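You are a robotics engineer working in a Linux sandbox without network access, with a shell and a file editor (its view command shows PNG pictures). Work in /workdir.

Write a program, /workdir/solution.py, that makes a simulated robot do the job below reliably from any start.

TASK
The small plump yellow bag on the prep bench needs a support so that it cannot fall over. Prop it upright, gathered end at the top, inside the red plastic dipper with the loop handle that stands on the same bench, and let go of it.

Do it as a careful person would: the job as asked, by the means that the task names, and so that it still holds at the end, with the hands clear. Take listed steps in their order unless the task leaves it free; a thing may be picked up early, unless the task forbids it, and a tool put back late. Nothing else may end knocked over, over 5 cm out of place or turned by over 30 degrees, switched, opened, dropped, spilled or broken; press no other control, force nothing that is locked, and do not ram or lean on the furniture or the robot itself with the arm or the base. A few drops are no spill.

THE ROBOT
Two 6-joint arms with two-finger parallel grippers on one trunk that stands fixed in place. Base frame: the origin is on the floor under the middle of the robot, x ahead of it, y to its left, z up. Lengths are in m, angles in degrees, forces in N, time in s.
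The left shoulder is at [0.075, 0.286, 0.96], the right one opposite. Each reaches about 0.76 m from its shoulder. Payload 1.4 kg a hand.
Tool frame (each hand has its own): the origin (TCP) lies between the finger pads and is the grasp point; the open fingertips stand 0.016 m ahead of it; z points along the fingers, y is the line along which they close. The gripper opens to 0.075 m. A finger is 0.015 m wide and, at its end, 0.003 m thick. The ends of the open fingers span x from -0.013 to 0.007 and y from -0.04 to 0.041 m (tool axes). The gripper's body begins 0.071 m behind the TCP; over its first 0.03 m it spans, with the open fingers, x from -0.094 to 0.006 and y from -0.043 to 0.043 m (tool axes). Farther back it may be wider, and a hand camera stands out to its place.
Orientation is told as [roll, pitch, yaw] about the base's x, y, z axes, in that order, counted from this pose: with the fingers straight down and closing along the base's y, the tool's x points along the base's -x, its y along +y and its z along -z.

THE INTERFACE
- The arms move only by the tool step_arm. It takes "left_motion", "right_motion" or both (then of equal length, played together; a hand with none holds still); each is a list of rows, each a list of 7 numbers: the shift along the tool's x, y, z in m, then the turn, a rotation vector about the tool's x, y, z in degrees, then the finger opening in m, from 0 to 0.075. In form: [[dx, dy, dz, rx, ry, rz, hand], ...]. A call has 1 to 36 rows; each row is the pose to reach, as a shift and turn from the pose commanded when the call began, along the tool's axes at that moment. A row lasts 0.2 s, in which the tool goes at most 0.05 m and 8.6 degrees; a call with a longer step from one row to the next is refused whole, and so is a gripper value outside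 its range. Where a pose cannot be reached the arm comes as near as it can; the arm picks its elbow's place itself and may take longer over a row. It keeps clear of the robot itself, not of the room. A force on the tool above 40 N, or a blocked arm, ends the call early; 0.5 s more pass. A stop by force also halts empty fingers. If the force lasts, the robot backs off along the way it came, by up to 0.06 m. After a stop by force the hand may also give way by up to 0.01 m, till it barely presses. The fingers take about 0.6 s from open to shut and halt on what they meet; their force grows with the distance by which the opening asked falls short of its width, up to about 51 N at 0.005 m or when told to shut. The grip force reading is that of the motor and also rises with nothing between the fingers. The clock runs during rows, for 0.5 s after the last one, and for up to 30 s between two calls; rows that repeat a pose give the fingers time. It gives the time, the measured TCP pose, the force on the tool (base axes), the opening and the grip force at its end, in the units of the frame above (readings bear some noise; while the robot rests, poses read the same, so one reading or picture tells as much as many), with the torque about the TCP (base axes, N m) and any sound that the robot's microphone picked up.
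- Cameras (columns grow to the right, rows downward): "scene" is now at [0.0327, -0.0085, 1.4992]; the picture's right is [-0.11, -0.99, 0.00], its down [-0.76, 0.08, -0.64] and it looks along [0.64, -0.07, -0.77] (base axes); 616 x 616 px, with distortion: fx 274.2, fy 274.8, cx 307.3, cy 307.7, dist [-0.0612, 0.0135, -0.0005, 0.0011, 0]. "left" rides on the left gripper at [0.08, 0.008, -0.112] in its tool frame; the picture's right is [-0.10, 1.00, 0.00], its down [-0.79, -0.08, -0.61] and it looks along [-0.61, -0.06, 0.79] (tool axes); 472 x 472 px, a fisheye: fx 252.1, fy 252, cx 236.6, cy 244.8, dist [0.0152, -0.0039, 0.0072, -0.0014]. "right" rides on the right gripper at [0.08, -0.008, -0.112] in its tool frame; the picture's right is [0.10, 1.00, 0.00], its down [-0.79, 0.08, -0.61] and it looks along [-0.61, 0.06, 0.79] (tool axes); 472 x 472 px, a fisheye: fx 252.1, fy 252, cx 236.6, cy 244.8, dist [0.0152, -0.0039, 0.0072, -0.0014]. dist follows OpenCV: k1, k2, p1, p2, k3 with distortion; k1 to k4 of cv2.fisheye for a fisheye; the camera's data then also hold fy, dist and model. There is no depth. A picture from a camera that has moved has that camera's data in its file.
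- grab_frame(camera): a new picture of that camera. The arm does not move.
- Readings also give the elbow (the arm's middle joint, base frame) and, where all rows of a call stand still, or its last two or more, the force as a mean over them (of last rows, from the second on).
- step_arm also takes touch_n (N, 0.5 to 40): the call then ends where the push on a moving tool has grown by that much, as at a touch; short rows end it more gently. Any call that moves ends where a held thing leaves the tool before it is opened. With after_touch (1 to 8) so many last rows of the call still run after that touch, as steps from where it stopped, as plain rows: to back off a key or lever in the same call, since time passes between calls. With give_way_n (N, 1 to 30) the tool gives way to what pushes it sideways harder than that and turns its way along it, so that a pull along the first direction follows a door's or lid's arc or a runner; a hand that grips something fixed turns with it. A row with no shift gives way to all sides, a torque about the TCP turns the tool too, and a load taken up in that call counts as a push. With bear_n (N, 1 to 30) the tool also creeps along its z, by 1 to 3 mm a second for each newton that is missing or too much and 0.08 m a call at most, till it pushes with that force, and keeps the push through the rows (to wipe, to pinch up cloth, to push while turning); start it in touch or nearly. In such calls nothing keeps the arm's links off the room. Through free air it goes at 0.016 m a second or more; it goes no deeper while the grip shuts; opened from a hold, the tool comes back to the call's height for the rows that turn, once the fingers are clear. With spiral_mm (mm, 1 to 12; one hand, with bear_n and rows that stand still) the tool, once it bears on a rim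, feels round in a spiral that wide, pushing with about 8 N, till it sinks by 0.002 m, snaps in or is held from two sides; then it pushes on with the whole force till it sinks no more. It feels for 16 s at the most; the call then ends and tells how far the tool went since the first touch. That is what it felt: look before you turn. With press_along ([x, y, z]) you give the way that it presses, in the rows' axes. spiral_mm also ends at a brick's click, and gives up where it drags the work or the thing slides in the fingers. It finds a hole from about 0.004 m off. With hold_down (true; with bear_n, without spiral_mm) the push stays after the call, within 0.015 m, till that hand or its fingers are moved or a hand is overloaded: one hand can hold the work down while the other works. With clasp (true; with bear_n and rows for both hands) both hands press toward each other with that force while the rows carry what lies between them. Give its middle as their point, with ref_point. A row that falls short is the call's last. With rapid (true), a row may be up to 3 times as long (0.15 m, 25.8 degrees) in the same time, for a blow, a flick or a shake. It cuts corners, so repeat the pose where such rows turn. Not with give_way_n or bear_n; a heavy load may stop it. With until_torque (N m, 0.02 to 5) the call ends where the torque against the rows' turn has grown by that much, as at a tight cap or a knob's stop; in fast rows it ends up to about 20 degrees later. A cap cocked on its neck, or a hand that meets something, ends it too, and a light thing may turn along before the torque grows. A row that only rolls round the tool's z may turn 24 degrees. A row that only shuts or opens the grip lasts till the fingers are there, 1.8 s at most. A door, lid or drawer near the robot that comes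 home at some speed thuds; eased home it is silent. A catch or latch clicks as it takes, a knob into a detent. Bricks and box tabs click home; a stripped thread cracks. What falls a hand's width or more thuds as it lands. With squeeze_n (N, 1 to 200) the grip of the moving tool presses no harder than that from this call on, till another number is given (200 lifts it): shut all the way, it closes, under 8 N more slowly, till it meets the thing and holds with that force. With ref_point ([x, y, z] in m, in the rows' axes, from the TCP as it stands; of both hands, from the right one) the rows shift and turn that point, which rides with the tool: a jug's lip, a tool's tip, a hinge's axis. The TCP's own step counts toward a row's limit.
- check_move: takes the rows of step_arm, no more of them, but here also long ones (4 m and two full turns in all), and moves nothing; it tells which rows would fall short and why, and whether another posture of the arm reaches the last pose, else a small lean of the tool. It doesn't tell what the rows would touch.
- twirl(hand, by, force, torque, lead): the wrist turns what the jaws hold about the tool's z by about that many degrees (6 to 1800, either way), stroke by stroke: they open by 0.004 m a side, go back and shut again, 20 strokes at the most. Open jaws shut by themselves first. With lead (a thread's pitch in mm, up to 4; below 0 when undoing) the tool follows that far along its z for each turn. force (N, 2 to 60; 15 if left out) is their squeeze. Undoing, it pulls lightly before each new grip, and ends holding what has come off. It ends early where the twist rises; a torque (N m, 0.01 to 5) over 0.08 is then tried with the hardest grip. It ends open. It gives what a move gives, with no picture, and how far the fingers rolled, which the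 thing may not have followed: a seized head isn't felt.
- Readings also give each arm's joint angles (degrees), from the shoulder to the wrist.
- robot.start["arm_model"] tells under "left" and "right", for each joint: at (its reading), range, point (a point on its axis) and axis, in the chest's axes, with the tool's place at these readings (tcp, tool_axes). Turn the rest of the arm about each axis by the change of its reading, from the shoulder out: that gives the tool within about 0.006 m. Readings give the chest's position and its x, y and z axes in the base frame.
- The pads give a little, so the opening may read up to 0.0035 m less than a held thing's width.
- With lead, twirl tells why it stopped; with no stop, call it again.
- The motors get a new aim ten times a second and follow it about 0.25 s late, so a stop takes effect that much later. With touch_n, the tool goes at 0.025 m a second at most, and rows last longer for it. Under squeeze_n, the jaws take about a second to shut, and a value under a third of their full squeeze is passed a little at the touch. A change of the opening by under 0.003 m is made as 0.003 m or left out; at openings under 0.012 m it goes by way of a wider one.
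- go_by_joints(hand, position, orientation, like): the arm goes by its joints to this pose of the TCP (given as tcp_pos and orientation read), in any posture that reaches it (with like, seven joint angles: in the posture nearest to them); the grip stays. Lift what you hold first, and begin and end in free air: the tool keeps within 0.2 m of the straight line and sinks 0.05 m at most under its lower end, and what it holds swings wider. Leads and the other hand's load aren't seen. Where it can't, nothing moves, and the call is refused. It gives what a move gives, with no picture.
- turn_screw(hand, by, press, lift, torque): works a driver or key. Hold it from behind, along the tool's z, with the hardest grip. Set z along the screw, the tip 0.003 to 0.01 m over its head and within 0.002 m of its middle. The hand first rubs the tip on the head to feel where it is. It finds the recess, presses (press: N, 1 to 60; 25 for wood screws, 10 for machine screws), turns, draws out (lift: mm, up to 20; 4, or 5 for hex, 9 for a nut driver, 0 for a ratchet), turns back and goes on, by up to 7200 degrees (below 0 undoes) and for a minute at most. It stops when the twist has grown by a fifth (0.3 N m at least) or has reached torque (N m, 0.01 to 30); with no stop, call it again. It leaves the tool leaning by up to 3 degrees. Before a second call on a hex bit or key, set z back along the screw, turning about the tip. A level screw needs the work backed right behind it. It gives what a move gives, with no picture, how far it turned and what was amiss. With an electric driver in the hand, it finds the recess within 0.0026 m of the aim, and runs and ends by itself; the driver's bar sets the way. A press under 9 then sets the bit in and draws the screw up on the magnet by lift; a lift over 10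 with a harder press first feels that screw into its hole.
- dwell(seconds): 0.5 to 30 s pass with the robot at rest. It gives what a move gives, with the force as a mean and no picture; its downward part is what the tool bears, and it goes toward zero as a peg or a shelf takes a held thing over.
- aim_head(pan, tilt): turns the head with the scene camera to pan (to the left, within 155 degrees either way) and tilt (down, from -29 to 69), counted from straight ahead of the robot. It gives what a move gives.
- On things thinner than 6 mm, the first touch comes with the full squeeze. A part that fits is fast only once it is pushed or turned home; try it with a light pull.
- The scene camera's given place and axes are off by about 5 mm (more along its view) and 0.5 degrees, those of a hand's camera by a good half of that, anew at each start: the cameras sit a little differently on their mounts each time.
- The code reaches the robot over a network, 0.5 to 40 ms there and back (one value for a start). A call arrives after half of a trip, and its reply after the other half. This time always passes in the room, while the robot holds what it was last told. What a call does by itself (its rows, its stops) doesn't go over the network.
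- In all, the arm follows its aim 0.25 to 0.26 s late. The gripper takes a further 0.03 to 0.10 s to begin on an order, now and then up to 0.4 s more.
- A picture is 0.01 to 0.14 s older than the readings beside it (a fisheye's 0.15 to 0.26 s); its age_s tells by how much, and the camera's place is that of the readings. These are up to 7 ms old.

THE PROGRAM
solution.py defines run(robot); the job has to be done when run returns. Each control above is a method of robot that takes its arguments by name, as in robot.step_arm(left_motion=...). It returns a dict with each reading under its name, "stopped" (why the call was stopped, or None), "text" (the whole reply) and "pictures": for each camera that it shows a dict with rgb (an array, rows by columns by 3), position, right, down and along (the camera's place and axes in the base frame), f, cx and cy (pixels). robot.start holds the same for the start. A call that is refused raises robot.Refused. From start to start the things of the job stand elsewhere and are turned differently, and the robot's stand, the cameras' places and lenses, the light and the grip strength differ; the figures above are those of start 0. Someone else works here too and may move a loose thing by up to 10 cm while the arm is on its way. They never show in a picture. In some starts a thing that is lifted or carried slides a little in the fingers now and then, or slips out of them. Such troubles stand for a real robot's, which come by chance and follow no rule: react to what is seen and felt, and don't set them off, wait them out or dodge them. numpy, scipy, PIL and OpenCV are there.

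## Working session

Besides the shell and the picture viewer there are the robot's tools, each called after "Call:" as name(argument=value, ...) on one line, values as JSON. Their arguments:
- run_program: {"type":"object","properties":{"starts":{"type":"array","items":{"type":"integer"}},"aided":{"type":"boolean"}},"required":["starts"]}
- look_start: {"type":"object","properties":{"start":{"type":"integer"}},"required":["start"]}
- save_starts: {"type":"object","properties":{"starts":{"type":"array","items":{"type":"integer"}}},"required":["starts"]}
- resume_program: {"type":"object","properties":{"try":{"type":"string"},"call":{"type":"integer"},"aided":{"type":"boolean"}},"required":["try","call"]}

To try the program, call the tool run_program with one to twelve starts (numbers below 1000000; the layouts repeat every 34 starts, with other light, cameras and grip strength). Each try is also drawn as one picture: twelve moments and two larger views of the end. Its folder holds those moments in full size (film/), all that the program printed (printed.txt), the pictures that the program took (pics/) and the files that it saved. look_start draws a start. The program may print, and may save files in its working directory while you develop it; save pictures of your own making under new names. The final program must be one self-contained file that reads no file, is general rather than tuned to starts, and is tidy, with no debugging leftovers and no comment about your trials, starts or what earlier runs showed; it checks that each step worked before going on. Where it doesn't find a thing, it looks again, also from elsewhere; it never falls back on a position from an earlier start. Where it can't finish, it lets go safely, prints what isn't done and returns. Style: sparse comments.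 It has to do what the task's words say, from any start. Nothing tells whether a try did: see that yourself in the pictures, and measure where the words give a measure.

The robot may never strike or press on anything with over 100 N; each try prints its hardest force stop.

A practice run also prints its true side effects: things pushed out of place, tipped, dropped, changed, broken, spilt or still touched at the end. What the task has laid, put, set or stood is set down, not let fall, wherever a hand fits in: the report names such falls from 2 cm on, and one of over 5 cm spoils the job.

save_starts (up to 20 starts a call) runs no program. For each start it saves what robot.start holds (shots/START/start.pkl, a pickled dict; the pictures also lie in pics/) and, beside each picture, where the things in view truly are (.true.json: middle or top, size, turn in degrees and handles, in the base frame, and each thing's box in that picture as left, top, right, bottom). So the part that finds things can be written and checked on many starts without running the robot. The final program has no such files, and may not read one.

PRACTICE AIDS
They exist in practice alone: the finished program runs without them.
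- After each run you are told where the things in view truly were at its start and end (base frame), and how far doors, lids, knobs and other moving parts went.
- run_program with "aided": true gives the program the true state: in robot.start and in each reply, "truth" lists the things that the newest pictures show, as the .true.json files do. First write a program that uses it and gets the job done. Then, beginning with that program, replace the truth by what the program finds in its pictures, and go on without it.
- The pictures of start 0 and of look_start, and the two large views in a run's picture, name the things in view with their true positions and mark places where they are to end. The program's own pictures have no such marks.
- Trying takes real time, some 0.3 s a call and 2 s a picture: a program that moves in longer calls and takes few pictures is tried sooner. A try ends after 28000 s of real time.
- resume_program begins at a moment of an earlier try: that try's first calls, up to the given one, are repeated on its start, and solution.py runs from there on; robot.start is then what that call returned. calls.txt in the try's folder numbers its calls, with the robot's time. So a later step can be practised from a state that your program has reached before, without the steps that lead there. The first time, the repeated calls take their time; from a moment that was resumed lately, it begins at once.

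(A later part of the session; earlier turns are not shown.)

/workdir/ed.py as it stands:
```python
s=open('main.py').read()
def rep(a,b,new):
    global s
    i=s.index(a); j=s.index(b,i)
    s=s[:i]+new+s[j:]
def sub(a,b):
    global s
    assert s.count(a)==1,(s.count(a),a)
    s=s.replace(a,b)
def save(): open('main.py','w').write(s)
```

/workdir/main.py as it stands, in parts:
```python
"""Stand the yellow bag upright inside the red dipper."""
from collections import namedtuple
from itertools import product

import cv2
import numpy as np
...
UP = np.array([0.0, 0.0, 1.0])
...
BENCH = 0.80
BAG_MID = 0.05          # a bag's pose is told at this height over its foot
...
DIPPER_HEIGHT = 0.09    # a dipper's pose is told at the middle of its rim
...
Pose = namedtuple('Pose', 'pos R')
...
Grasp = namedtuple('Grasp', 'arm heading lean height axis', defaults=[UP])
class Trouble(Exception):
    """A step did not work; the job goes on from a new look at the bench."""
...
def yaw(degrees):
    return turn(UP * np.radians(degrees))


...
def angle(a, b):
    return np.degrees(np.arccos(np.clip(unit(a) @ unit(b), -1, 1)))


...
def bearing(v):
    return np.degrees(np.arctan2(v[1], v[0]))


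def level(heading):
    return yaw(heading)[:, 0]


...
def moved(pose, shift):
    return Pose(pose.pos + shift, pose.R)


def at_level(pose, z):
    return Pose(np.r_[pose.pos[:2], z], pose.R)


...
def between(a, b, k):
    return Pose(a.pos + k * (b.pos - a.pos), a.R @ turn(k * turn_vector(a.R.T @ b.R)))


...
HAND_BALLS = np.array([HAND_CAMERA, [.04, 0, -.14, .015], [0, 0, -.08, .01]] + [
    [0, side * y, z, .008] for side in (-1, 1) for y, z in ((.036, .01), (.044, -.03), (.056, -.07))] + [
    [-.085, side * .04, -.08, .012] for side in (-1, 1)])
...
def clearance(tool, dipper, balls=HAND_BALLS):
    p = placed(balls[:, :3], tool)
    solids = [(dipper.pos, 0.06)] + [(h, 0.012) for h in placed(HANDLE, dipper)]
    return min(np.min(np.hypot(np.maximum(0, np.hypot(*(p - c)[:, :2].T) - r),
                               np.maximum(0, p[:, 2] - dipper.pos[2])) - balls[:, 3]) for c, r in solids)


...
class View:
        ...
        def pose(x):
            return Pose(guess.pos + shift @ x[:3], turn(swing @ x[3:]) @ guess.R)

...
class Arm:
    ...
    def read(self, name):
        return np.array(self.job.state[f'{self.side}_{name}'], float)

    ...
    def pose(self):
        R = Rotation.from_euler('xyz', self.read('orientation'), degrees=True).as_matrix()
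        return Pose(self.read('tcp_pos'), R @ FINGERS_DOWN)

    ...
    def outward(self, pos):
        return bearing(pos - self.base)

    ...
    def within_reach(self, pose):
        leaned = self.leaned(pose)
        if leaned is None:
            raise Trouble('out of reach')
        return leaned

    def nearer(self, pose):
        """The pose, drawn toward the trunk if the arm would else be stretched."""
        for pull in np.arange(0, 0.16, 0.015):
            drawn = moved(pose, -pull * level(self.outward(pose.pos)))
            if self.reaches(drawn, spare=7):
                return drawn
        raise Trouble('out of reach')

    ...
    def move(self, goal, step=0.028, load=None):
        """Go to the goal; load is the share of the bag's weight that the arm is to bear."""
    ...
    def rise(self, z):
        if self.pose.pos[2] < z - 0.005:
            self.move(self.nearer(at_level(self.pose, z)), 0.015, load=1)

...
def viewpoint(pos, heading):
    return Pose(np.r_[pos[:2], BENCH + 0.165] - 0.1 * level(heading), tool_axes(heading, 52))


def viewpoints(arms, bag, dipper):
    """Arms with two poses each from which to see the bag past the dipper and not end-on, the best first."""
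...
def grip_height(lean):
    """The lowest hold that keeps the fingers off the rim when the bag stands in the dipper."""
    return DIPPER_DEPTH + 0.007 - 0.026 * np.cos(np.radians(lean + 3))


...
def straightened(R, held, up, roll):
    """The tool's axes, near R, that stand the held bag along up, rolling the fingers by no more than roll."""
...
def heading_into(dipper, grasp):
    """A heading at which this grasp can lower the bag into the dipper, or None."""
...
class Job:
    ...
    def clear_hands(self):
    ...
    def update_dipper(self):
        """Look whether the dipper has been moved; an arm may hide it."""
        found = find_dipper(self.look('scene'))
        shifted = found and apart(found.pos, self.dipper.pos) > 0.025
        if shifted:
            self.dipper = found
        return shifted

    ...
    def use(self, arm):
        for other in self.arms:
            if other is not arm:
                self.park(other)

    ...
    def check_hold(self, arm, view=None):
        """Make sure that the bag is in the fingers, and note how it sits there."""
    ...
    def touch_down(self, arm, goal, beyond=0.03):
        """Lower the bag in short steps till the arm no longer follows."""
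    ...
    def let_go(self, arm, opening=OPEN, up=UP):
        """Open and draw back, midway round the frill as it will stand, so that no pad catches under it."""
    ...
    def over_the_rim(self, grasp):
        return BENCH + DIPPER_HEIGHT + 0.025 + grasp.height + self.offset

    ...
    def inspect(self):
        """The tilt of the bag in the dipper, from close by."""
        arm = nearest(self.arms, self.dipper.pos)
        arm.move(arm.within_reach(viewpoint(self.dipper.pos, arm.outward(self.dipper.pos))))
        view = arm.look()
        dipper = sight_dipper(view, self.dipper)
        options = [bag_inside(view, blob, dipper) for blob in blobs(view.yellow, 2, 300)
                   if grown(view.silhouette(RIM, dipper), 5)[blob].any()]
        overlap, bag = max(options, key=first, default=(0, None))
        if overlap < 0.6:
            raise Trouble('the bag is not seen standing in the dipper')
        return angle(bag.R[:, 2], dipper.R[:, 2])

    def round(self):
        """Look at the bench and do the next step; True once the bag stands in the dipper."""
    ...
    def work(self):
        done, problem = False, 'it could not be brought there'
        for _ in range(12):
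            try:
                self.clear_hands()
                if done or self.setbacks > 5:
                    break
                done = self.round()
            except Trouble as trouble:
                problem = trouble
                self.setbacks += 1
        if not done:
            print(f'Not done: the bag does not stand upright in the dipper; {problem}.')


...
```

```bash
cd /workdir && cat > e7.py <<'EOF'
from ed import *
sub('''        arm.move(arm.within_reach(viewpoint(self.dipper.pos, arm.outward(self.dipper.pos))))
''','''        heading = arm.outward(self.dipper.pos) + (0, 25, -25)[self.setbacks % 3]
        arm.move(arm.within_reach(viewpoint(self.dipper.pos, heading)))
''')
sub('''        for _ in range(12):
            try:
                self.clear_hands()
                if done or self.setbacks > 5:
''','''        for rounds_left in range(12, -1, -1):
            try:
                self.clear_hands()
                if done or self.setbacks > 5 or not rounds_left:
''')
save()
EOF
python e7.py && python -m pyflakes main.py; awk 'length>120{print FILENAME": "FNR": "length}' main.py; wc -l main.py; sed -n '/^# -* planning/,$p' main.py
```

```text
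main.py: 700: 123
main.py: 972: 122
main.py: 989: 127
1091 main.py
# ---------------------------------------------------------------- planning

def nearest(arms, pos):
    return min(arms, key=lambda arm: apart(arm.base, pos))


def viewpoint(pos, heading):
    return Pose(np.r_[pos[:2], BENCH + 0.165] - 0.1 * level(heading), tool_axes(heading, 52))


def viewpoints(arms, bag, dipper):
    """Arms with two poses each from which to see the bag past the dipper and not end-on, the best first."""
    def hindrance(tool):
        foot = relative(tool, at_level(bag, BENCH + 0.04)).pos
        blocked = -clearance(tool, dipper, np.linspace([*HAND_CAMERA[:3], 0], [*foot, 0.04], 8))
        return 2000 * max(0, blocked) + 50 * abs(level(bearing(tool.R[:, 2])) @ bag.R[:, 2])

    options = []
    for arm, off in product(arms, range(-60, 61, 15)):
        inward = np.sign(bag.pos[1] - arm.base[1])
        poses = [viewpoint(bag.pos, arm.outward(bag.pos) + inward * a) for a in (off, off + 30)]
        if all(arm.leaned(pose) for pose in poses):
            options.append((sum(map(hindrance, poses)) + 0.3 * abs(off) + 100 * apart(arm.base, bag.pos), arm, poses))
    if not options:
        raise Trouble('the bag is out of reach')
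    return [option[1:] for option in sorted(options, key=first)]


def grip_height(lean):
    """The lowest hold that keeps the fingers off the rim when the bag stands in the dipper."""
    return DIPPER_DEPTH + 0.007 - 0.026 * np.cos(np.radians(lean + 3))


def grasp_pose(bag, grasp):
    """The tool's pose; a lying bag is taken a little under its widest line."""
    axis = bag.R[:, 2]
    return Pose(bag.pos + (grasp.height - BAG_MID) * axis - (not stands(bag)) * 0.004 * UP,
                align(grasp.axis, axis) @ tool_axes(grasp.heading, grasp.lean))


def askew(bag, heading):
    """Degrees between the fingers' closing line and the bag's narrow side."""
    return abs((heading - bearing(bag.R[:, 0]) + 90) % 180 - 90)


def straightened(R, held, up, roll):
    """The tool's axes, near R, that stand the held bag along up, rolling the fingers by no more than roll."""
    R = align(R @ held.R[:, 2], up) @ R
    ahead = unit(np.cross(R[:, 1], up))
    excess = np.arcsin(R[:, 1] @ up)
    excess -= np.clip(excess, -np.radians(roll), np.radians(roll))
    return turn(-excess * ahead) @ R


def inside(dipper, held, R, height):
    """The tool's pose with the bag's foot so high over the dipper's floor, set ahead to leave the fingers room."""
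    up = dipper.R[:, 2]
    ahead = unit(np.cross(R[:, 1], up))
    foot = R @ (held.pos - BAG_MID * held.R[:, 2])
    shift = (0.007 - R @ held.pos @ ahead) * ahead + (height - DIPPER_DEPTH - foot @ up) * up
    return Pose(dipper.pos + shift, R)


def heading_into(dipper, grasp):
    """A heading at which this grasp can lower the bag into the dipper, or None."""
    bag = standing(dipper.pos, np.eye(3), dipper.pos[2] - DIPPER_DEPTH)
    for off in (0, 12, -12, 24, -24, 36, -36):
        heading = grasp.arm.outward(dipper.pos) + off
        tool = grasp_pose(bag, grasp._replace(heading=heading))
        if (clearance(tool, dipper, np.array([HAND_CAMERA])) > 0.012
                and grasp.arm.reaches(tool, moved(tool, 0.11 * UP))):
            return heading
    return None


def room_for(tool, dipper, distances=(0, 0.04)):
    return min(clearance(backed(tool, d), dipper) for d in distances)


def slips_past(tool, dipper):
    """Whether the fingers get under the rim's height beside the dipper, so that they can at most nudge it."""
    return min(room_for(tool, dipper, (0.08, 0.1, 0.12)), clearance(tool, dipper, np.array([HAND_CAMERA]))) > 0.003


def standing_grasps(arm, bag, leans, height):
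    for lean in leans:
        for off in range(-60, 61, 5):
            heading = arm.outward(bag.pos) + off
            yield (max(0, askew(bag, heading) - 15) + 0.2 * abs(off) + 0.7 * (lean - 45),
                   Grasp(arm, heading, lean, height(lean)))


def lying_grasps(arm, bag, end, off):
    for lean, height in product((28, 40, 45, 50), (0.035, 0.06, 0.075)):
        yield (0.3 * abs(lean - 43) + 600 * abs(height - 0.06) + 1.5 * abs(off),
               Grasp(arm, bearing(bag.R[:, 2]) + end + off, lean, height, bag.R[:, 2]))


def rights(grasp):
    """Whether the wrist can stand the bag up in this grasp: the fingers have to point toward its foot."""
    return angle(tool_axes(grasp.heading, grasp.lean)[:, 2], -grasp.axis) < 56


def easiest(options, bag, dipper):
    """The cheapest of the grasps that have room and are in reach, with its cost."""
    found = []
    for cost, grasp in options:
        tool = grasp_pose(bag, grasp)
        room = room_for(tool, dipper)
        if room > 0.005 or not stands(bag) and slips_past(tool, dipper):
            found.append((cost + 2000 * max(0, 0.03 - room), grasp, tool))
    for cost, grasp, tool in sorted(found, key=first):
        if grasp.arm.reaches(tool, moved(tool, 0.03 * UP), backed(tool, 0.1), spare=15):
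            return cost, grasp
    return np.inf, None


def direct_grasps(arm, bag, dipper):
    leans = [lean for lean in (45, 50, 55, 60) if heading_into(dipper, Grasp(arm, 0, lean, grip_height(lean))) is not None]
    return standing_grasps(arm, bag, leans, grip_height)


def bare_spots(view, dipper, bag):
    """Places well inside the bench's edges where nothing stands."""
    clear = grown(view.silhouette(BAG, bag), 6)
    grid = np.array([[x, y, BENCH] for x in np.arange(0.5, 0.71, 0.025) for y in np.arange(-0.35, 0.36, 0.03)])
    smooth = cv2.GaussianBlur(np.log(view.colour + 10), (0, 0), 1)
    edges = np.hypot(cv2.Sobel(smooth, -1, 1, 0), cv2.Sobel(smooth, -1, 0, 1)).max(2) / 8
    busy = (edges > 0.05) & ~clear
    around = np.vstack([ring(0, r, r, n=48) for r in np.arange(0.01, 0.066, 0.005)])
    ball = np.array([[0, 0, 0, 0.035]])
    return [p for p in grid if view.sample(busy, p + around).mean() < 0.01
            and clearance(Pose(p, np.eye(3)), dipper, ball) > 0.05]


def awkwardness(arms, bag, dipper):
    """The cost of going on from this pose of the bag."""
    def cost(arm):
        outward, reach, axis = arm.outward(bag.pos), apart(bag.pos, arm.base), bag.R[:, 2]
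        if stands(bag):
            strain, grasp = max(0, askew(bag, outward) - 10), Grasp(arm, outward, 55, 0.07)
        else:
            strain = 200 + 3 * max(0, angle(-axis, level(outward)) + 150 * reach - 125)
            grasp = Grasp(arm, bearing(-axis), 45, 0.06, axis)
        room = clearance(backed(grasp_pose(bag, grasp), 0.03), dipper)
        return strain + 400 * max(0, reach - 0.56) + 1000 * max(0, 0.05 - room)

    return cost(nearest(arms, dipper.pos)) if stands(bag) else min(map(cost, arms))


def resting_poses(grasp, bag, spots):
    """The ways to set the bag down, each with the hand's turn out of the arm's plane."""
    arm = grasp.arm
    if stands(bag):
        ways = [(standing(bag.pos, bag.R), range(-50, 51, 10), 0.8)]
    else:
        ways = [(bag, (-76, -68, -55, -35, 0, 35, 55, 68, 76), 0.6)]
        if rights(grasp):
            past_upright = UP - 0.14 * grasp.axis   # makes up for the wrist's droop
            ways.append((standing(bag.pos, align(grasp.axis, past_upright) @ bag.R), (-115, -108, 108, 115), 0.52))
    for rest, offs, reach in ways:
        for spot, off in product(spots, offs):
            if apart(spot, arm.base) < reach:
                yield Pose(np.r_[spot[:2], rest.pos[2]], yaw(arm.outward(spot) + off - grasp.heading) @ rest.R), off


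def way_point(arms, grasp, bag, dipper, spots):
    """The tool's pose that sets the bag down on the bench where the next grasp gets on best, with its cost."""
    hold = relative(bag, grasp_pose(bag, grasp))
    options = []
    for there, off in resting_poses(grasp, bag, spots):
        tool = compose(there, hold)
        room = room_for(tool, dipper)
        if room > 0.02:
            options.append((awkwardness(arms, there, dipper) + 0.2 * abs(off) + 40 * apart(there.pos, bag.pos)
                            + 1000 * max(0, 0.05 - room) + 300 * max(0, 0.55 - there.pos[0]), tool))
    for cost, tool in sorted(options, key=first):
        if grasp.arm.reaches(tool, moved(backed(tool, 0.03), 0.04 * UP), moved(tool, 0.04 * UP),
                             spare=15 if stands(bag) else 8):
            return cost, tool
    return np.inf, None


def plan(arms, bag, dipper, spots):
    """A grasp and, if it cannot finish the job, where it is to set the bag down."""
    direct = None
    if stands(bag):
        cost, direct = easiest([o for arm in arms for o in direct_grasps(arm, bag, dipper)], bag, dipper)
        if cost <= 40:
            return direct, None
        families = [standing_grasps(arm, bag, (50, 58, 66), lambda lean: 0.066) for arm in arms]
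    else:
        families = [lying_grasps(arm, bag, end, off) for arm, end, off in product(arms, (0, 180), (0, -14, 14))]
    options = []
    for cost, grasp in (easiest(family, bag, dipper) for family in families):
        if grasp:
            further, stop = way_point(arms, grasp, bag, dipper, spots)
            options.append((cost + further, grasp, stop))
    _, grasp, stop = min(options, key=first, default=(0, None, None))
    if not stop and not direct:
        raise Trouble('no hand can take the bag where it is')
    return (grasp, stop) if stop else (direct, None)


# ---------------------------------------------------------------- the job

class Job:
    def __init__(self, robot):
        self.robot = robot
        self.state = dict(robot.start)
        self.arms = [Arm(self, side) for side in ('left', 'right')]
        self.dipper = None
        self.setbacks = 0
        self.offset = 0.0   # by how much the holding arm reads its height too high

    def call(self, control, **arguments):
        try:
            reply = getattr(self.robot, control)(**arguments)
        except self.robot.Refused as refusal:
            raise Trouble(f'{control} was refused: {refusal}') from None
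        self.state.update(reply)
        return reply

    def look(self, camera):
        return View(self.robot.grab_frame(camera=camera)['pictures'][camera])

    def park(self, arm):
        if np.linalg.norm(arm.pose.pos - arm.home.pos) < 0.03:
            return
        try:
            if arm.pose.pos[2] < 0.98:
                back = backed(arm.pose, 0.07)
                arm.move(arm.nearer(at_level(back, max(1.0, back.pos[2]))))
            arm.move(arm.home)
        except Trouble:
            angles = Rotation.from_matrix(arm.home.R @ FINGERS_DOWN).as_euler('xyz', degrees=True)
            self.call('go_by_joints', hand=arm.side, position=arm.home.pos.tolist(), orientation=angles.tolist())

    def clear_hands(self):
        for arm in self.arms:
            if self.holds(arm):
                self.touch_down(arm, at_level(arm.pose, BENCH + 0.03))
            if arm.grip < OPEN:
                self.let_go(arm)
            self.park(arm)
            if arm.mount is None:
                arm.mount = mount_error(self.look(arm.side), arm.pose)

    def overviews(self):
        for pan, tilt in ((0, 50), (20, 55), (-20, 55), (0, 38)):
            if np.abs(np.array(self.state['head pan, tilt']) - [pan, tilt]).max() > 2:
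                self.call('aim_head', pan=pan, tilt=tilt)
            yield self.look('scene')
        for arm in self.arms:
            pos = np.array([0.44, 0.5 * arm.base[1], 1.06])
            arm.move(arm.nearer(Pose(pos, tool_axes(arm.outward(pos), 15))))
            view = arm.look()
            self.park(arm)
            yield view

    def survey(self):
        dipper = None
        for view in self.overviews():
            found = find_dipper(view)
            dipper = dipper or found
            bags = dipper and find_bag(view, found or dipper)
            if bags:
                self.dipper = dipper
                return view, bags
        raise Trouble('the bag is not found' if dipper else 'the dipper is not found')

    def update_dipper(self):
        """Look whether the dipper has been moved; an arm may hide it."""
        found = find_dipper(self.look('scene'))
        shifted = found and apart(found.pos, self.dipper.pos) > 0.025
        if shifted:
            self.dipper = found
        return shifted

    def look_past_dipper(self, arm, pos):
        view = arm.look()
        if apart(self.dipper.pos, view.pos) < apart(pos, view.pos):
            view.hidden |= grown(view.red, 5)
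        return view

    def use(self, arm):
        for other in self.arms:
            if other is not arm:
                self.park(other)

    def study(self, guesses, likely):
        """Look at the bag from two sides to learn whether it stands and how it is turned."""
        options = viewpoints(self.arms, likely, self.dipper)[:3]
        arm, poses = options[self.setbacks % len(options)]
        self.use(arm)
        views = []
        for pose in poses:
            arm.move(arm.within_reach(pose))
            views.append(self.look_past_dipper(arm, likely.pos))
        options = [best_turn(views, guess) for guess in guesses]
        bag = min(options, key=lambda o: o[0] * (1 if stands(o[1]) else 1.3))[1]
        seen = sight_bag(views[-1], bag)
        if apart(seen.pos, bag.pos) > 0.045:
            raise Trouble('the bag has been moved')
        return Pose(bag.pos, levelled(seen).R), {arm: seen.pos}

    def take(self, grasp, bag, pos):
        """Close in on the bag by the hand camera, grip it and lift it a little."""
        arm = grasp.arm
        arm.move(arm.within_reach(moved(backed(grasp_pose(Pose(pos, bag.R), grasp), 0.11), 0.015 * UP)))
        if self.update_dipper() and room_for(grasp_pose(bag, grasp), self.dipper) < 0.005:
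            raise Trouble('the dipper has been moved')
        seen = self.follow_bag(arm, pos, bag.R, 0.045)
        for back, tolerance in ((0.075, 0.008), (0.045, 0.003), (0.02, 0.003), (0, 0.003)):
            for _ in range(3):
                if back > 0.04:
                    axes = arm.within_reach(grasp_pose(seen, grasp)).R
                arm.move(backed(Pose(grasp_pose(seen, grasp).pos, axes), back), 0.01)
                if back or stands(bag):
                    seen = self.follow_bag(arm, seen.pos, bag.R, 0.025)
                miss = relative(arm.pose, backed(Pose(grasp_pose(seen, grasp).pos, axes), back)).pos
                if np.linalg.norm(miss * [0.5, 1, 0.5]) < tolerance:
                    break
        arm.held = relative(arm.pose, seen)
        self.offset = arm.pose.pos[2] - grasp_pose(bag, grasp).pos[2]
        arm.fingers(0.0, 8, squeeze_n=SQUEEZE)
        self.check_hold(arm)
        arm.move(arm.within_reach(moved(arm.pose, 0.03 * UP)), 0.008, load=1)
        self.check_hold(arm)

    def follow_bag(self, arm, pos, R, slack):
        seen = sight_bag(self.look_past_dipper(arm, pos), Pose(pos, R))
        if apart(seen.pos, pos) > slack:
            raise Trouble('the bag has been moved')
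        return seen

    def holds(self, arm):
        return arm.grip == 0 and arm.read('opening') > 0.02

    def check_hold(self, arm, view=None):
        """Make sure that the bag is in the fingers, and note how it sits there."""
        if not self.holds(arm):
            raise Trouble('the bag is not in the fingers')
        guess = compose(arm.pose, arm.held)
        if not stands(guess):
            return
        view = view or arm.look()
        points, shifted = bag_outline(view, guess, grown(view.silhouette(BAG[1:], guess), 20))
        fits = (view.fit(BAG, points, guess, 1e-5, 1e-3),
                view.fit(BAG, points, guess, [.001, .003, .003], [5, 0.5, 2], rough=True),
                view.fit(BAG, points, shifted, 0.01, [10, 8, 10], rough=True))
        fit = fits[np.argmin([f.cost + doubt for f, doubt in zip(fits, (0, 20, 40))])]
        if fit.share < 0.4 or np.linalg.norm(fit.pose.pos - arm.pose.pos) > 0.08:
            raise Trouble('the bag is not seen in the fingers')
        arm.held = relative(arm.pose, fit.pose)

    def touch_down(self, arm, goal, beyond=0.03):
        """Lower the bag in short steps till the arm no longer follows."""
        owed = 0.0
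        while owed < 0.012 and arm.pose.pos[2] > goal.pos[2] - beyond:
            before = arm.pose.pos[2]
            arm.move(at_level(goal, before - 0.004))
            sunk = before - arm.pose.pos[2]
            owed = 0.0 if sunk > 0.003 else owed + 0.004 - sunk

    def let_go(self, arm, opening=OPEN, up=UP):
        """Open and draw back, midway round the frill as it will stand, so that no pad catches under it."""
        aside = 0.0
        if self.holds(arm) and stands(bag := compose(arm.pose, arm.held)):
            frill = placed(-BAG_MID * UP, bag) + align(bag.R[:, 2], up) @ bag.R @ FRILL
            aside = np.clip((frill - arm.pose.pos) @ arm.pose.R[:, 1], -0.006, 0.006)
        arm.held, arm.load = None, 0.0
        loose = moved(backed(arm.pose, 0.003), 0.009 * UP + aside * arm.pose.R[:, 1])
        arm.fingers(min(OPEN, opening))
        for _ in range(2):
            if arm.pose.pos[2] < loose.pos[2] - 0.003:
                arm.move(loose, 0.006)
        arm.fingers(OPEN, 3)
        arm.move(arm.within_reach(moved(backed(arm.pose, 0.045), 0.008 * UP)), 0.01)

    def over_the_rim(self, grasp):
        return BENCH + DIPPER_HEIGHT + 0.025 + grasp.height + self.offset

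    def put_on_bench(self, grasp, stop):
        arm = grasp.arm
        stop = moved(stop, self.offset * UP)
        if grasp.axis is UP:
            stop = Pose(stop.pos, straightened(stop.R, arm.held, UP, 15))
        above = arm.within_reach(moved(stop, 0.03 * UP))
        balls = np.vstack([HAND_BALLS, [*arm.held.pos, 0.06]])
        in_the_way = min(clearance(between(arm.pose, above, k), self.dipper, balls) for k in np.linspace(0, 1, 12)) < 0.01
        if in_the_way or angle(arm.pose.R[:, 0], stop.R[:, 0]) > 75:
            arm.rise(self.over_the_rim(grasp))
            arm.move(arm.nearer(at_level(stop, self.over_the_rim(grasp))), 0.02)
        arm.move(above, 0.02)
        self.touch_down(arm, stop)
        self.let_go(arm)

    def put_in_dipper(self, grasp):
        arm = grasp.arm
        arm.rise(self.over_the_rim(grasp))
        self.check_hold(arm)
        self.update_dipper()
        heading = heading_into(self.dipper, grasp)
        if heading is None:
            raise Trouble('the dipper is out of reach')
        R = yaw(heading - bearing(arm.pose.R[:, 2])) @ arm.pose.R
        arm.move(arm.within_reach(Pose(np.r_[self.dipper.pos[:2], self.over_the_rim(grasp)] - 0.02 * level(heading), R)), 0.02)
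        seen = moved(self.dipper, self.offset * UP)
        for attempt in range(5):
            view = arm.look()
            seen = self.follow_dipper(view, seen, 0.03 if attempt else 0.055)
            self.check_hold(arm, view)
            goal = inside(seen, arm.held, straightened(R, arm.held, seen.R[:, 2], 3), DIPPER_DEPTH + 0.02)
            goal = inside(seen, arm.held, arm.within_reach(goal).R, DIPPER_DEPTH + 0.02)
            if attempt and apart(goal.pos, arm.pose.pos) < 0.007:
                break
            arm.move(goal, 0.012)
        else:
            raise Trouble('the bag does not come to rest over the dipper')
        for height in (0.05, 0.014):
            lower = inside(seen, arm.held, goal.R, height)
            arm.move(lower, 0.01)
            if height > 0.03 and arm.pose.pos[2] > lower.pos[2] + 0.015:
                raise Trouble('the bag does not go into the dipper')
            seen = self.follow_dipper(arm.look(), seen, 0.025)
        self.touch_down(arm, inside(seen, arm.held, goal.R, 0), 0.015)
        self.let_go(arm, arm.read('opening') + 0.013, seen.R[:, 2])

    def follow_dipper(self, view, guess, slack):
        seen = sight_dipper(view, guess)
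        if apart(seen.pos, guess.pos) > slack:
            self.dipper = Pose(at_level(seen, BENCH + DIPPER_HEIGHT).pos, self.dipper.R)
            raise Trouble('the dipper has been moved')
        return seen

    def carry(self, grasp, stop):
        if stop:
            self.put_on_bench(grasp, stop)
            return
        try:
            self.put_in_dipper(grasp)
        except Trouble:
            if not self.holds(grasp.arm):
                raise
            self.put_in_dipper(grasp)

    def put_back(self, grasp, bag, spots):
        """Set the bag down where it was taken or, if the dipper is too near there, on a bare spot."""
        self.update_dipper()
        back = grasp_pose(bag, grasp)
        if room_for(back, self.dipper) < 0.01:
            spots = [spot for spot in spots if apart(spot, self.dipper.pos) > 0.15]
            back = way_point(self.arms, grasp, bag, self.dipper, spots)[1] or back
        self.put_on_bench(grasp, back)

    def inspect(self):
        """The tilt of the bag in the dipper, from close by."""
        arm = nearest(self.arms, self.dipper.pos)
        heading = arm.outward(self.dipper.pos) + (0, 25, -25)[self.setbacks % 3]
        arm.move(arm.within_reach(viewpoint(self.dipper.pos, heading)))
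        view = arm.look()
        dipper = sight_dipper(view, self.dipper)
        options = [bag_inside(view, blob, dipper) for blob in blobs(view.yellow, 2, 300)
                   if grown(view.silhouette(RIM, dipper), 5)[blob].any()]
        overlap, bag = max(options, key=first, default=(0, None))
        if overlap < 0.6:
            raise Trouble('the bag is not seen standing in the dipper')
        return angle(bag.R[:, 2], dipper.R[:, 2])

    def round(self):
        """Look at the bench and do the next step; True once the bag stands in the dipper."""
        view, guesses = self.survey()
        if apart(guesses[0].pos, self.dipper.pos) < 0.05:
            if self.inspect() > 25:
                raise Trouble('the bag leans in the dipper')
            return True
        bag, seen_by = self.study(guesses, standing(guesses[0].pos, np.eye(3)))
        if not stands(bag):
            bag, seen_by = self.study([bag], bag)
        self.update_dipper()
        spots = bare_spots(view, self.dipper, bag)
        grasp, stop = plan(self.arms, bag, self.dipper, spots)
        self.use(grasp.arm)
        try:
            self.take(grasp, bag, seen_by.get(grasp.arm, bag.pos + 0.015 * UP))
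            self.carry(grasp, stop)
        except Trouble:
            if self.holds(grasp.arm):
                self.put_back(grasp, bag, spots)
            raise
        return False

    def work(self):
        done, problem = False, 'it could not be brought there'
        for rounds_left in range(12, -1, -1):
            try:
                self.clear_hands()
                if done or self.setbacks > 5 or not rounds_left:
                    break
                done = self.round()
            except Trouble as trouble:
                problem = trouble
                self.setbacks += 1
        if not done:
            print(f'Not done: the bag does not stand upright in the dipper; {problem}.')


def run(robot):
    Job(robot).work()
python3.13: No module named pyflakes
```

```bash
cd /workdir && cat > e8.py <<'EOF'
from ed import *
sub('''"""Stand the yellow bag upright inside the red dipper."""''','''"""Stand the yellow bag upright inside the red dipper.

The head camera finds both things and a hand camera guides the grasp and the lowering. Where no single
grasp serves, the bag is first set down at a better place; a fallen bag is stood up again.
"""''')
sub('''    leans = [lean for lean in (45, 50, 55, 60) if heading_into(dipper, Grasp(arm, 0, lean, grip_height(lean))) is not None]
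''','''    leans = [lean for lean in (45, 50, 55, 60)
             if heading_into(dipper, Grasp(arm, 0, lean, grip_height(lean))) is not None]
''')
rep("    def over_the_rim(self, grasp):", "        seen = moved(self.dipper, self.offset * UP)", '''    def over_the_rim(self, arm):
        """The tool's height at which the bag's foot clears the dipper."""
        foot = BAG_MID - arm.held.pos @ arm.held.R[:, 2]
        return BENCH + DIPPER_HEIGHT + 0.025 + foot + self.offset

    def put_on_bench(self, grasp, stop):
        arm = grasp.arm
        stop = moved(stop, self.offset * UP)
        if np.array_equal(grasp.axis, UP):
            stop = Pose(stop.pos, straightened(stop.R, arm.held, UP, 15))
        above = arm.within_reach(moved(stop, 0.03 * UP))
        balls = np.vstack([HAND_BALLS, [*arm.held.pos, 0.06]])
        room = min(clearance(between(arm.pose, above, k), self.dipper, balls) for k in np.linspace(0, 1, 12))
        if room < 0.01 or angle(arm.pose.R[:, 0], stop.R[:, 0]) > 75:
            arm.rise(self.over_the_rim(arm))
            arm.move(arm.nearer(at_level(stop, self.over_the_rim(arm))), 0.02)
        arm.move(above, 0.02)
        self.touch_down(arm, stop)
        self.let_go(arm)

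    def put_in_dipper(self, grasp):
        arm = grasp.arm
        arm.rise(self.over_the_rim(arm))
        self.check_hold(arm)
        self.update_dipper()
        heading = heading_into(self.dipper, grasp)
        if heading is None:
            raise Trouble('the dipper is out of reach')
        R = yaw(heading - bearing(arm.pose.R[:, 2])) @ arm.pose.R
        hover = at_level(Pose(self.dipper.pos - 0.02 * level(heading), R), self.over_the_rim(arm))
        arm.move(arm.within_reach(hover), 0.02)
''')
sub('''        """Look at the bag from two sides to learn whether it stands and how it is turned."""
        options = viewpoints(self.arms, likely, self.dipper)[:3]
        arm, poses = options[self.setbacks % len(options)]
''','''        """The bag's pose from a look at two sides, and its place as the arm that looked reckons it."""
        choices = viewpoints(self.arms, likely, self.dipper)[:3]
        arm, poses = choices[self.setbacks % len(choices)]
''')
sub("    def round(self):", "    def next_step(self):")
sub("done = self.round()", "done = self.next_step()")
sub('''    def use(self, arm):''','''    def make_way_for(self, arm):''')
s=None
import ed
ed.s=ed.s.replace('self.use(','self.make_way_for(')
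if not ed.s.endswith('\n'): ed.s+='\n'
save()
EOF
python e8.py && sed -i "s/'round'/'next_step'/g" dbg.py && python - <<'EOF'
import ast,re
s=open('main.py').read(); t=ast.parse(s)
names=[n.name for n in ast.walk(t) if isinstance(n,(ast.FunctionDef,ast.ClassDef))]+[x.id for n in t.body if isinstance(n,ast.Assign) for x in n.targets]
print('unused',[n for n in names if len(re.findall(r'\b'+n+r'\b',s))<2 ])
print(max(map(len,s.splitlines())), len(s.splitlines()), [l for l in s.splitlines() if '#' in l and '---' not in l])
EOF
cp main.py solution.py
```

```text
unused ['run']
120 1099 ["BAG_MID = 0.05          # a bag's pose is told at this height over its foot", "DIPPER_HEIGHT = 0.09    # a dipper's pose is told at the middle of its rim", 'FRICTION = np.radians([0.2, 0.55, 0.42, 0.33, 0.33, 0.2])   # how far each joint trails its aim', 'SAG = np.radians([1.6, 1.6, 1.6, 10, 10, 10])                # its give under the bag, per metre of lever', '# Shapes are lists of convex parts. The bag: body, frill and knot; it is narrowest along its y.', '            self.play([[0] * 6] * 6)    # the fingers come to rest, on the bag or on each other', "            past_upright = UP - 0.14 * grasp.axis   # makes up for the wrist's droop", '        self.offset = 0.0   # by how much the holding arm reads its height too high']
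```

Call:
run_program(starts=[85,142,143,144,145,146,147,152,153,154,155,171])

```text
start 85: the program ran to its end; ended at 71 s after 44 calls; force stops 0; side effects: none; picture: runs/039_start85/film.png
truly, at the start (base frame, m): mung bean packet middle [0.63, -0.089, 0.857], turned 97.0 degrees; water dipper middle [0.637, 0.139, 0.845], turned -23.0 degrees
truly, at the end (base frame, m): mung bean packet middle [0.61, 0.15, 0.861], turned 160.0 degrees; dipper top [0.614, 0.149, 0.804], turned -23.0 degrees
truly, parts that move: spoon drawer slides from 0 (shut) to 315 (open) mm: 0 at the start, 0 to 0 on the way, 0 at the end

start 142: the program ran to its end; ended at 72 s after 53 calls; force stops 0; side effects: none; picture: runs/039_start142/film.png
truly, at the start (base frame, m): mung bean packet middle [0.626, -0.229, 0.857], turned -127.0 degrees; dipper top [0.557, 0.127, 0.804], turned -71.0 degrees; water dipper middle [0.565, 0.104, 0.845], turned -71.0 degrees
truly, at the end (base frame, m): mung bean packet middle [0.561, 0.136, 0.861], turned -115.0 degrees; dipper top [0.557, 0.127, 0.804], turned -71.0 degrees; water dipper middle [0.565, 0.104, 0.845], turned -71.0 degrees
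truly, parts that move: spoon drawer slides from 0 (shut) to 315 (open) mm: 0 at the start, 0 to 0 on the way, 0 at the end; utensil drawer slides from 0 (shut) to 315 (open) mm: 0 at the start, 0 to 0 on the way, 0 at the end

start 143: the program ran to its end; ended at 93 s after 61 calls; force stops 0; side effects: none; picture: runs/039_start143/film.png
truly, at the start (base frame, m): mung bean packet middle [0.508, -0.139, 0.857], turned -53.0 degrees; water dipper middle [0.557, 0.039, 0.845], turned 147.0 degrees
truly, at the end (base frame, m): mung bean packet middle [0.583, 0.021, 0.861], turned -20.0 degrees
truly, parts that move: spoon drawer slides from 0 (shut) to 315 (open) mm: 0 at the start, 0 to 0 on the way, 0 at the end

start 144: the program ran to its end; ended at 82 s after 60 calls; force stops 0; side effects: none; picture: runs/039_start144/film.png
truly, at the start (base frame, m): mung bean packet middle [0.623, -0.154, 0.857], turned -165.0 degrees; water dipper middle [0.534, 0.113, 0.845], turned 148.0 degrees
truly, at the end (base frame, m): mung bean packet middle [0.561, 0.106, 0.861], turned -141.0 degrees; dipper top [0.554, 0.101, 0.804], turned 148.0 degrees; water dipper middle [0.534, 0.113, 0.845], turned 148.0 degrees
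truly, parts that move: spoon drawer slides from 0 (shut) to 315 (open) mm: 0 at the start, 0 to 0 on the way, 0 at the end; utensil drawer slides from 0 (shut) to 315 (open) mm: 0 at the start, 0 to 0 on the way, 0 at the end

start 145: the program ran to its end; ended at 88 s after 58 calls; force stops 0; side effects: none; picture: runs/039_start145/film.png
truly, at the start (base frame, m): mung bean packet middle [0.556, -0.084, 0.857], turned -155.0 degrees; water dipper middle [0.611, 0.108, 0.845], turned 117.0 degrees
truly, at the end (base frame, m): mung bean packet middle [0.63, 0.085, 0.861], turned -173.0 degrees; dipper top [0.622, 0.087, 0.804], turned 117.0 degrees
truly, parts that move: spoon drawer slides from 0 (shut) to 315 (open) mm: 0 at the start, 0 to 0 on the way, 0 at the end; utensil drawer slides from 0 (shut) to 315 (open) mm: 0 at the start, 0 to 0 on the way, 0 at the end

start 146: the program ran to its end; ended at 131 s after 98 calls; force stops 0; side effects: none; picture: runs/039_start146/film.png
truly, at the start (base frame, m): mung bean packet middle [0.585, -0.105, 0.857], turned 35.0 degrees; dipper top [0.629, 0.163, 0.804], turned -175.0 degrees; water dipper middle [0.605, 0.161, 0.845], turned -175.0 degrees
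truly, at the end (base frame, m): mung bean packet middle [0.637, 0.155, 0.861], turned -6.0 degrees; dipper top [0.629, 0.163, 0.804], turned -175.0 degrees; water dipper middle [0.605, 0.161, 0.845], turned -175.0 degrees
truly, parts that move: spoon drawer slides from 0 (shut) to 315 (open) mm: 0 at the start, 0 to 0 on the way, 0 at the end; utensil drawer slides from 0 (shut) to 315 (open) mm: 0 at the start, 0 to 0 on the way, 0 at the end

start 147: the program ran to its end; ended at 158 s after 110 calls; force stops 0; side effects: none; picture: runs/039_start147/film.png
truly, at the start (base frame, m): mung bean packet middle [0.689, -0.054, 0.857], turned 175.0 degrees; water dipper middle [0.578, 0.131, 0.845], turned -107.0 degrees
truly, at the end (base frame, m): mung bean packet middle [0.586, 0.149, 0.861], turned 172.0 degrees; dipper top [0.585, 0.154, 0.804], turned -107.0 degrees; water dipper middle [0.578, 0.131, 0.845], turned -107.0 degrees
truly, parts that move: spoon drawer slides from 0 (shut) to 315 (open) mm: 0 at the start, 0 to 0 on the way, 0 at the end; chopstick drawer slides from 0 (shut) to 315 (open) mm: 0 at the start, 0 to 0 on the way, 0 at the end

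start 152: the program ran to its end; ended at 130 s after 93 calls; force stops 0; side effects: none; picture: runs/039_start152/film.png
truly, at the start (base frame, m): mung bean packet middle [0.599, -0.092, 0.857], turned -105.0 degrees; water dipper middle [0.543, 0.275, 0.845], turned 67.0 degrees
truly, at the end (base frame, m): mung bean packet middle [0.547, 0.256, 0.861], turned -171.0 degrees; dipper top [0.534, 0.253, 0.804], turned 67.0 degrees; water dipper middle [0.543, 0.275, 0.845], turned 67.0 degrees
truly, parts that move: spoon drawer slides from 0 (shut) to 315 (open) mm: 0 at the start, 0 to 0 on the way, 0 at the end; utensil drawer slides from 0 (shut) to 315 (open) mm: 0 at the start, 0 to 0 on the way, 0 at the end

start 153: the program ran to its end; ended at 83 s after 54 calls; force stops 0; side effects: none; picture: runs/039_start153/film.png
truly, at the start (base frame, m): mung bean packet middle [0.63, -0.089, 0.857], turned 97.0 degrees; water dipper middle [0.637, 0.139, 0.845], turned -23.0 degrees
truly, at the end (base frame, m): mung bean packet middle [0.618, 0.15, 0.861], turned 157.0 degrees; dipper top [0.615, 0.148, 0.804], turned -23.0 degrees
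truly, parts that move: spoon drawer slides from 0 (shut) to 315 (open) mm: 0 at the start, 0 to 0 on the way, 0 at the end

start 154: the program ran to its end; ended at 82 s after 59 calls; force stops 0; side effects: none; picture: runs/039_start154/film.png
truly, at the start (base frame, m): mung bean packet middle [0.593, -0.132, 0.857], turned -166.0 degrees; water dipper middle [0.576, 0.114, 0.845], turned 69.0 degrees
truly, at the end (base frame, m): mung bean packet middle [0.571, 0.096, 0.861], turned -143.0 degrees; dipper top [0.567, 0.092, 0.804], turned 69.0 degrees
truly, parts that move: spoon drawer slides from 0 (shut) to 315 (open) mm: 0 at the start, 0 to 0 on the way, 0 at the end; utensil drawer slides from 0 (shut) to 315 (open) mm: 0 at the start, 0 to 0 on the way, 0 at the end

start 155: the program ran to its end; ended at 81 s after 58 calls; force stops 0; side effects: none; picture: runs/039_start155/film.png
truly, at the start (base frame, m): mung bean packet middle [0.648, -0.13, 0.857], turned -107.0 degrees; water dipper middle [0.577, 0.051, 0.845], turned -83.0 degrees
truly, at the end (base frame, m): mung bean packet middle [0.589, 0.085, 0.861], turned -126.0 degrees; dipper top [0.575, 0.076, 0.804], turned -84.0 degrees
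truly, parts that move: spoon drawer slides from 0 (shut) to 315 (open) mm: 0 at the start, 0 to 0 on the way, 0 at the end

start 171: the program ran to its end; ended at 139 s after 99 calls; force stops 0; side effects: none; picture: runs/039_start171/film.png
truly, at the start (base frame, m): mung bean packet middle [0.611, -0.191, 0.857], turned -139.0 degrees; water dipper middle [0.588, 0.138, 0.845], turned -87.0 degrees
truly, at the end (base frame, m): mung bean packet middle [0.594, 0.161, 0.861], turned 177.0 degrees; dipper top [0.587, 0.162, 0.804], turned -87.0 degrees; water dipper middle [0.588, 0.138, 0.845], turned -87.0 degrees
truly, parts that move: spoon drawer slides from 0 (shut) to 315 (open) mm: 0 at the start, 0 to 0 on the way, 0 at the end; utensil drawer slides from 0 (shut) to 315 (open) mm: 0 at the start, 0 to 0 on the way, 0 at the end
```

```bash
cd /workdir && cmp main.py solution.py && wc -l solution.py && ls runs | tail -30 && cat runs/039_start85/calls.txt | tail -60
```

```text
1099 solution.py
032_start9
033_start4
034_start18
035_start4
036_start9
037_start18
038_start102
038_start103
038_start104
038_start105
038_start106
038_start107
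038_start108
038_start109
038_start110
038_start111
038_start112
038_start113
039_start142
039_start143
039_start144
039_start145
039_start146
039_start147
039_start152
039_start153
039_start154
039_start155
039_start171
039_start85
1 3.2 s step_arm
2 3.2 s grab_frame
3 6.4 s step_arm
4 6.4 s grab_frame
5 7.6 s aim_head
6 7.6 s grab_frame
7 11.9 s step_arm
8 11.9 s grab_frame
9 14.1 s step_arm
10 14.1 s grab_frame
11 17.6 s grab_frame
12 19.4 s step_arm
13 23.0 s step_arm
14 27.7 s step_arm
15 27.7 s grab_frame
16 27.8 s grab_frame
17 30.0 s step_arm
18 30.1 s grab_frame
19 31.9 s step_arm
20 31.9 s grab_frame
21 33.7 s step_arm
22 33.7 s grab_frame
23 35.5 s step_arm
24 35.5 s grab_frame
25 38.9 s step_arm
26 38.9 s grab_frame
27 40.8 s step_arm
28 40.8 s grab_frame
29 43.0 s step_arm
30 43.0 s grab_frame
31 43.1 s grab_frame
32 48.1 s step_arm
33 49.8 s step_arm
34 52.2 s step_arm
35 53.5 s step_arm
36 54.6 s step_arm
37 55.8 s step_arm
38 57.7 s step_arm
39 61.3 s step_arm
40 61.3 s grab_frame
41 65.4 s step_arm
42 65.4 s grab_frame
43 67.3 s step_arm
44 70.8 s step_arm
```

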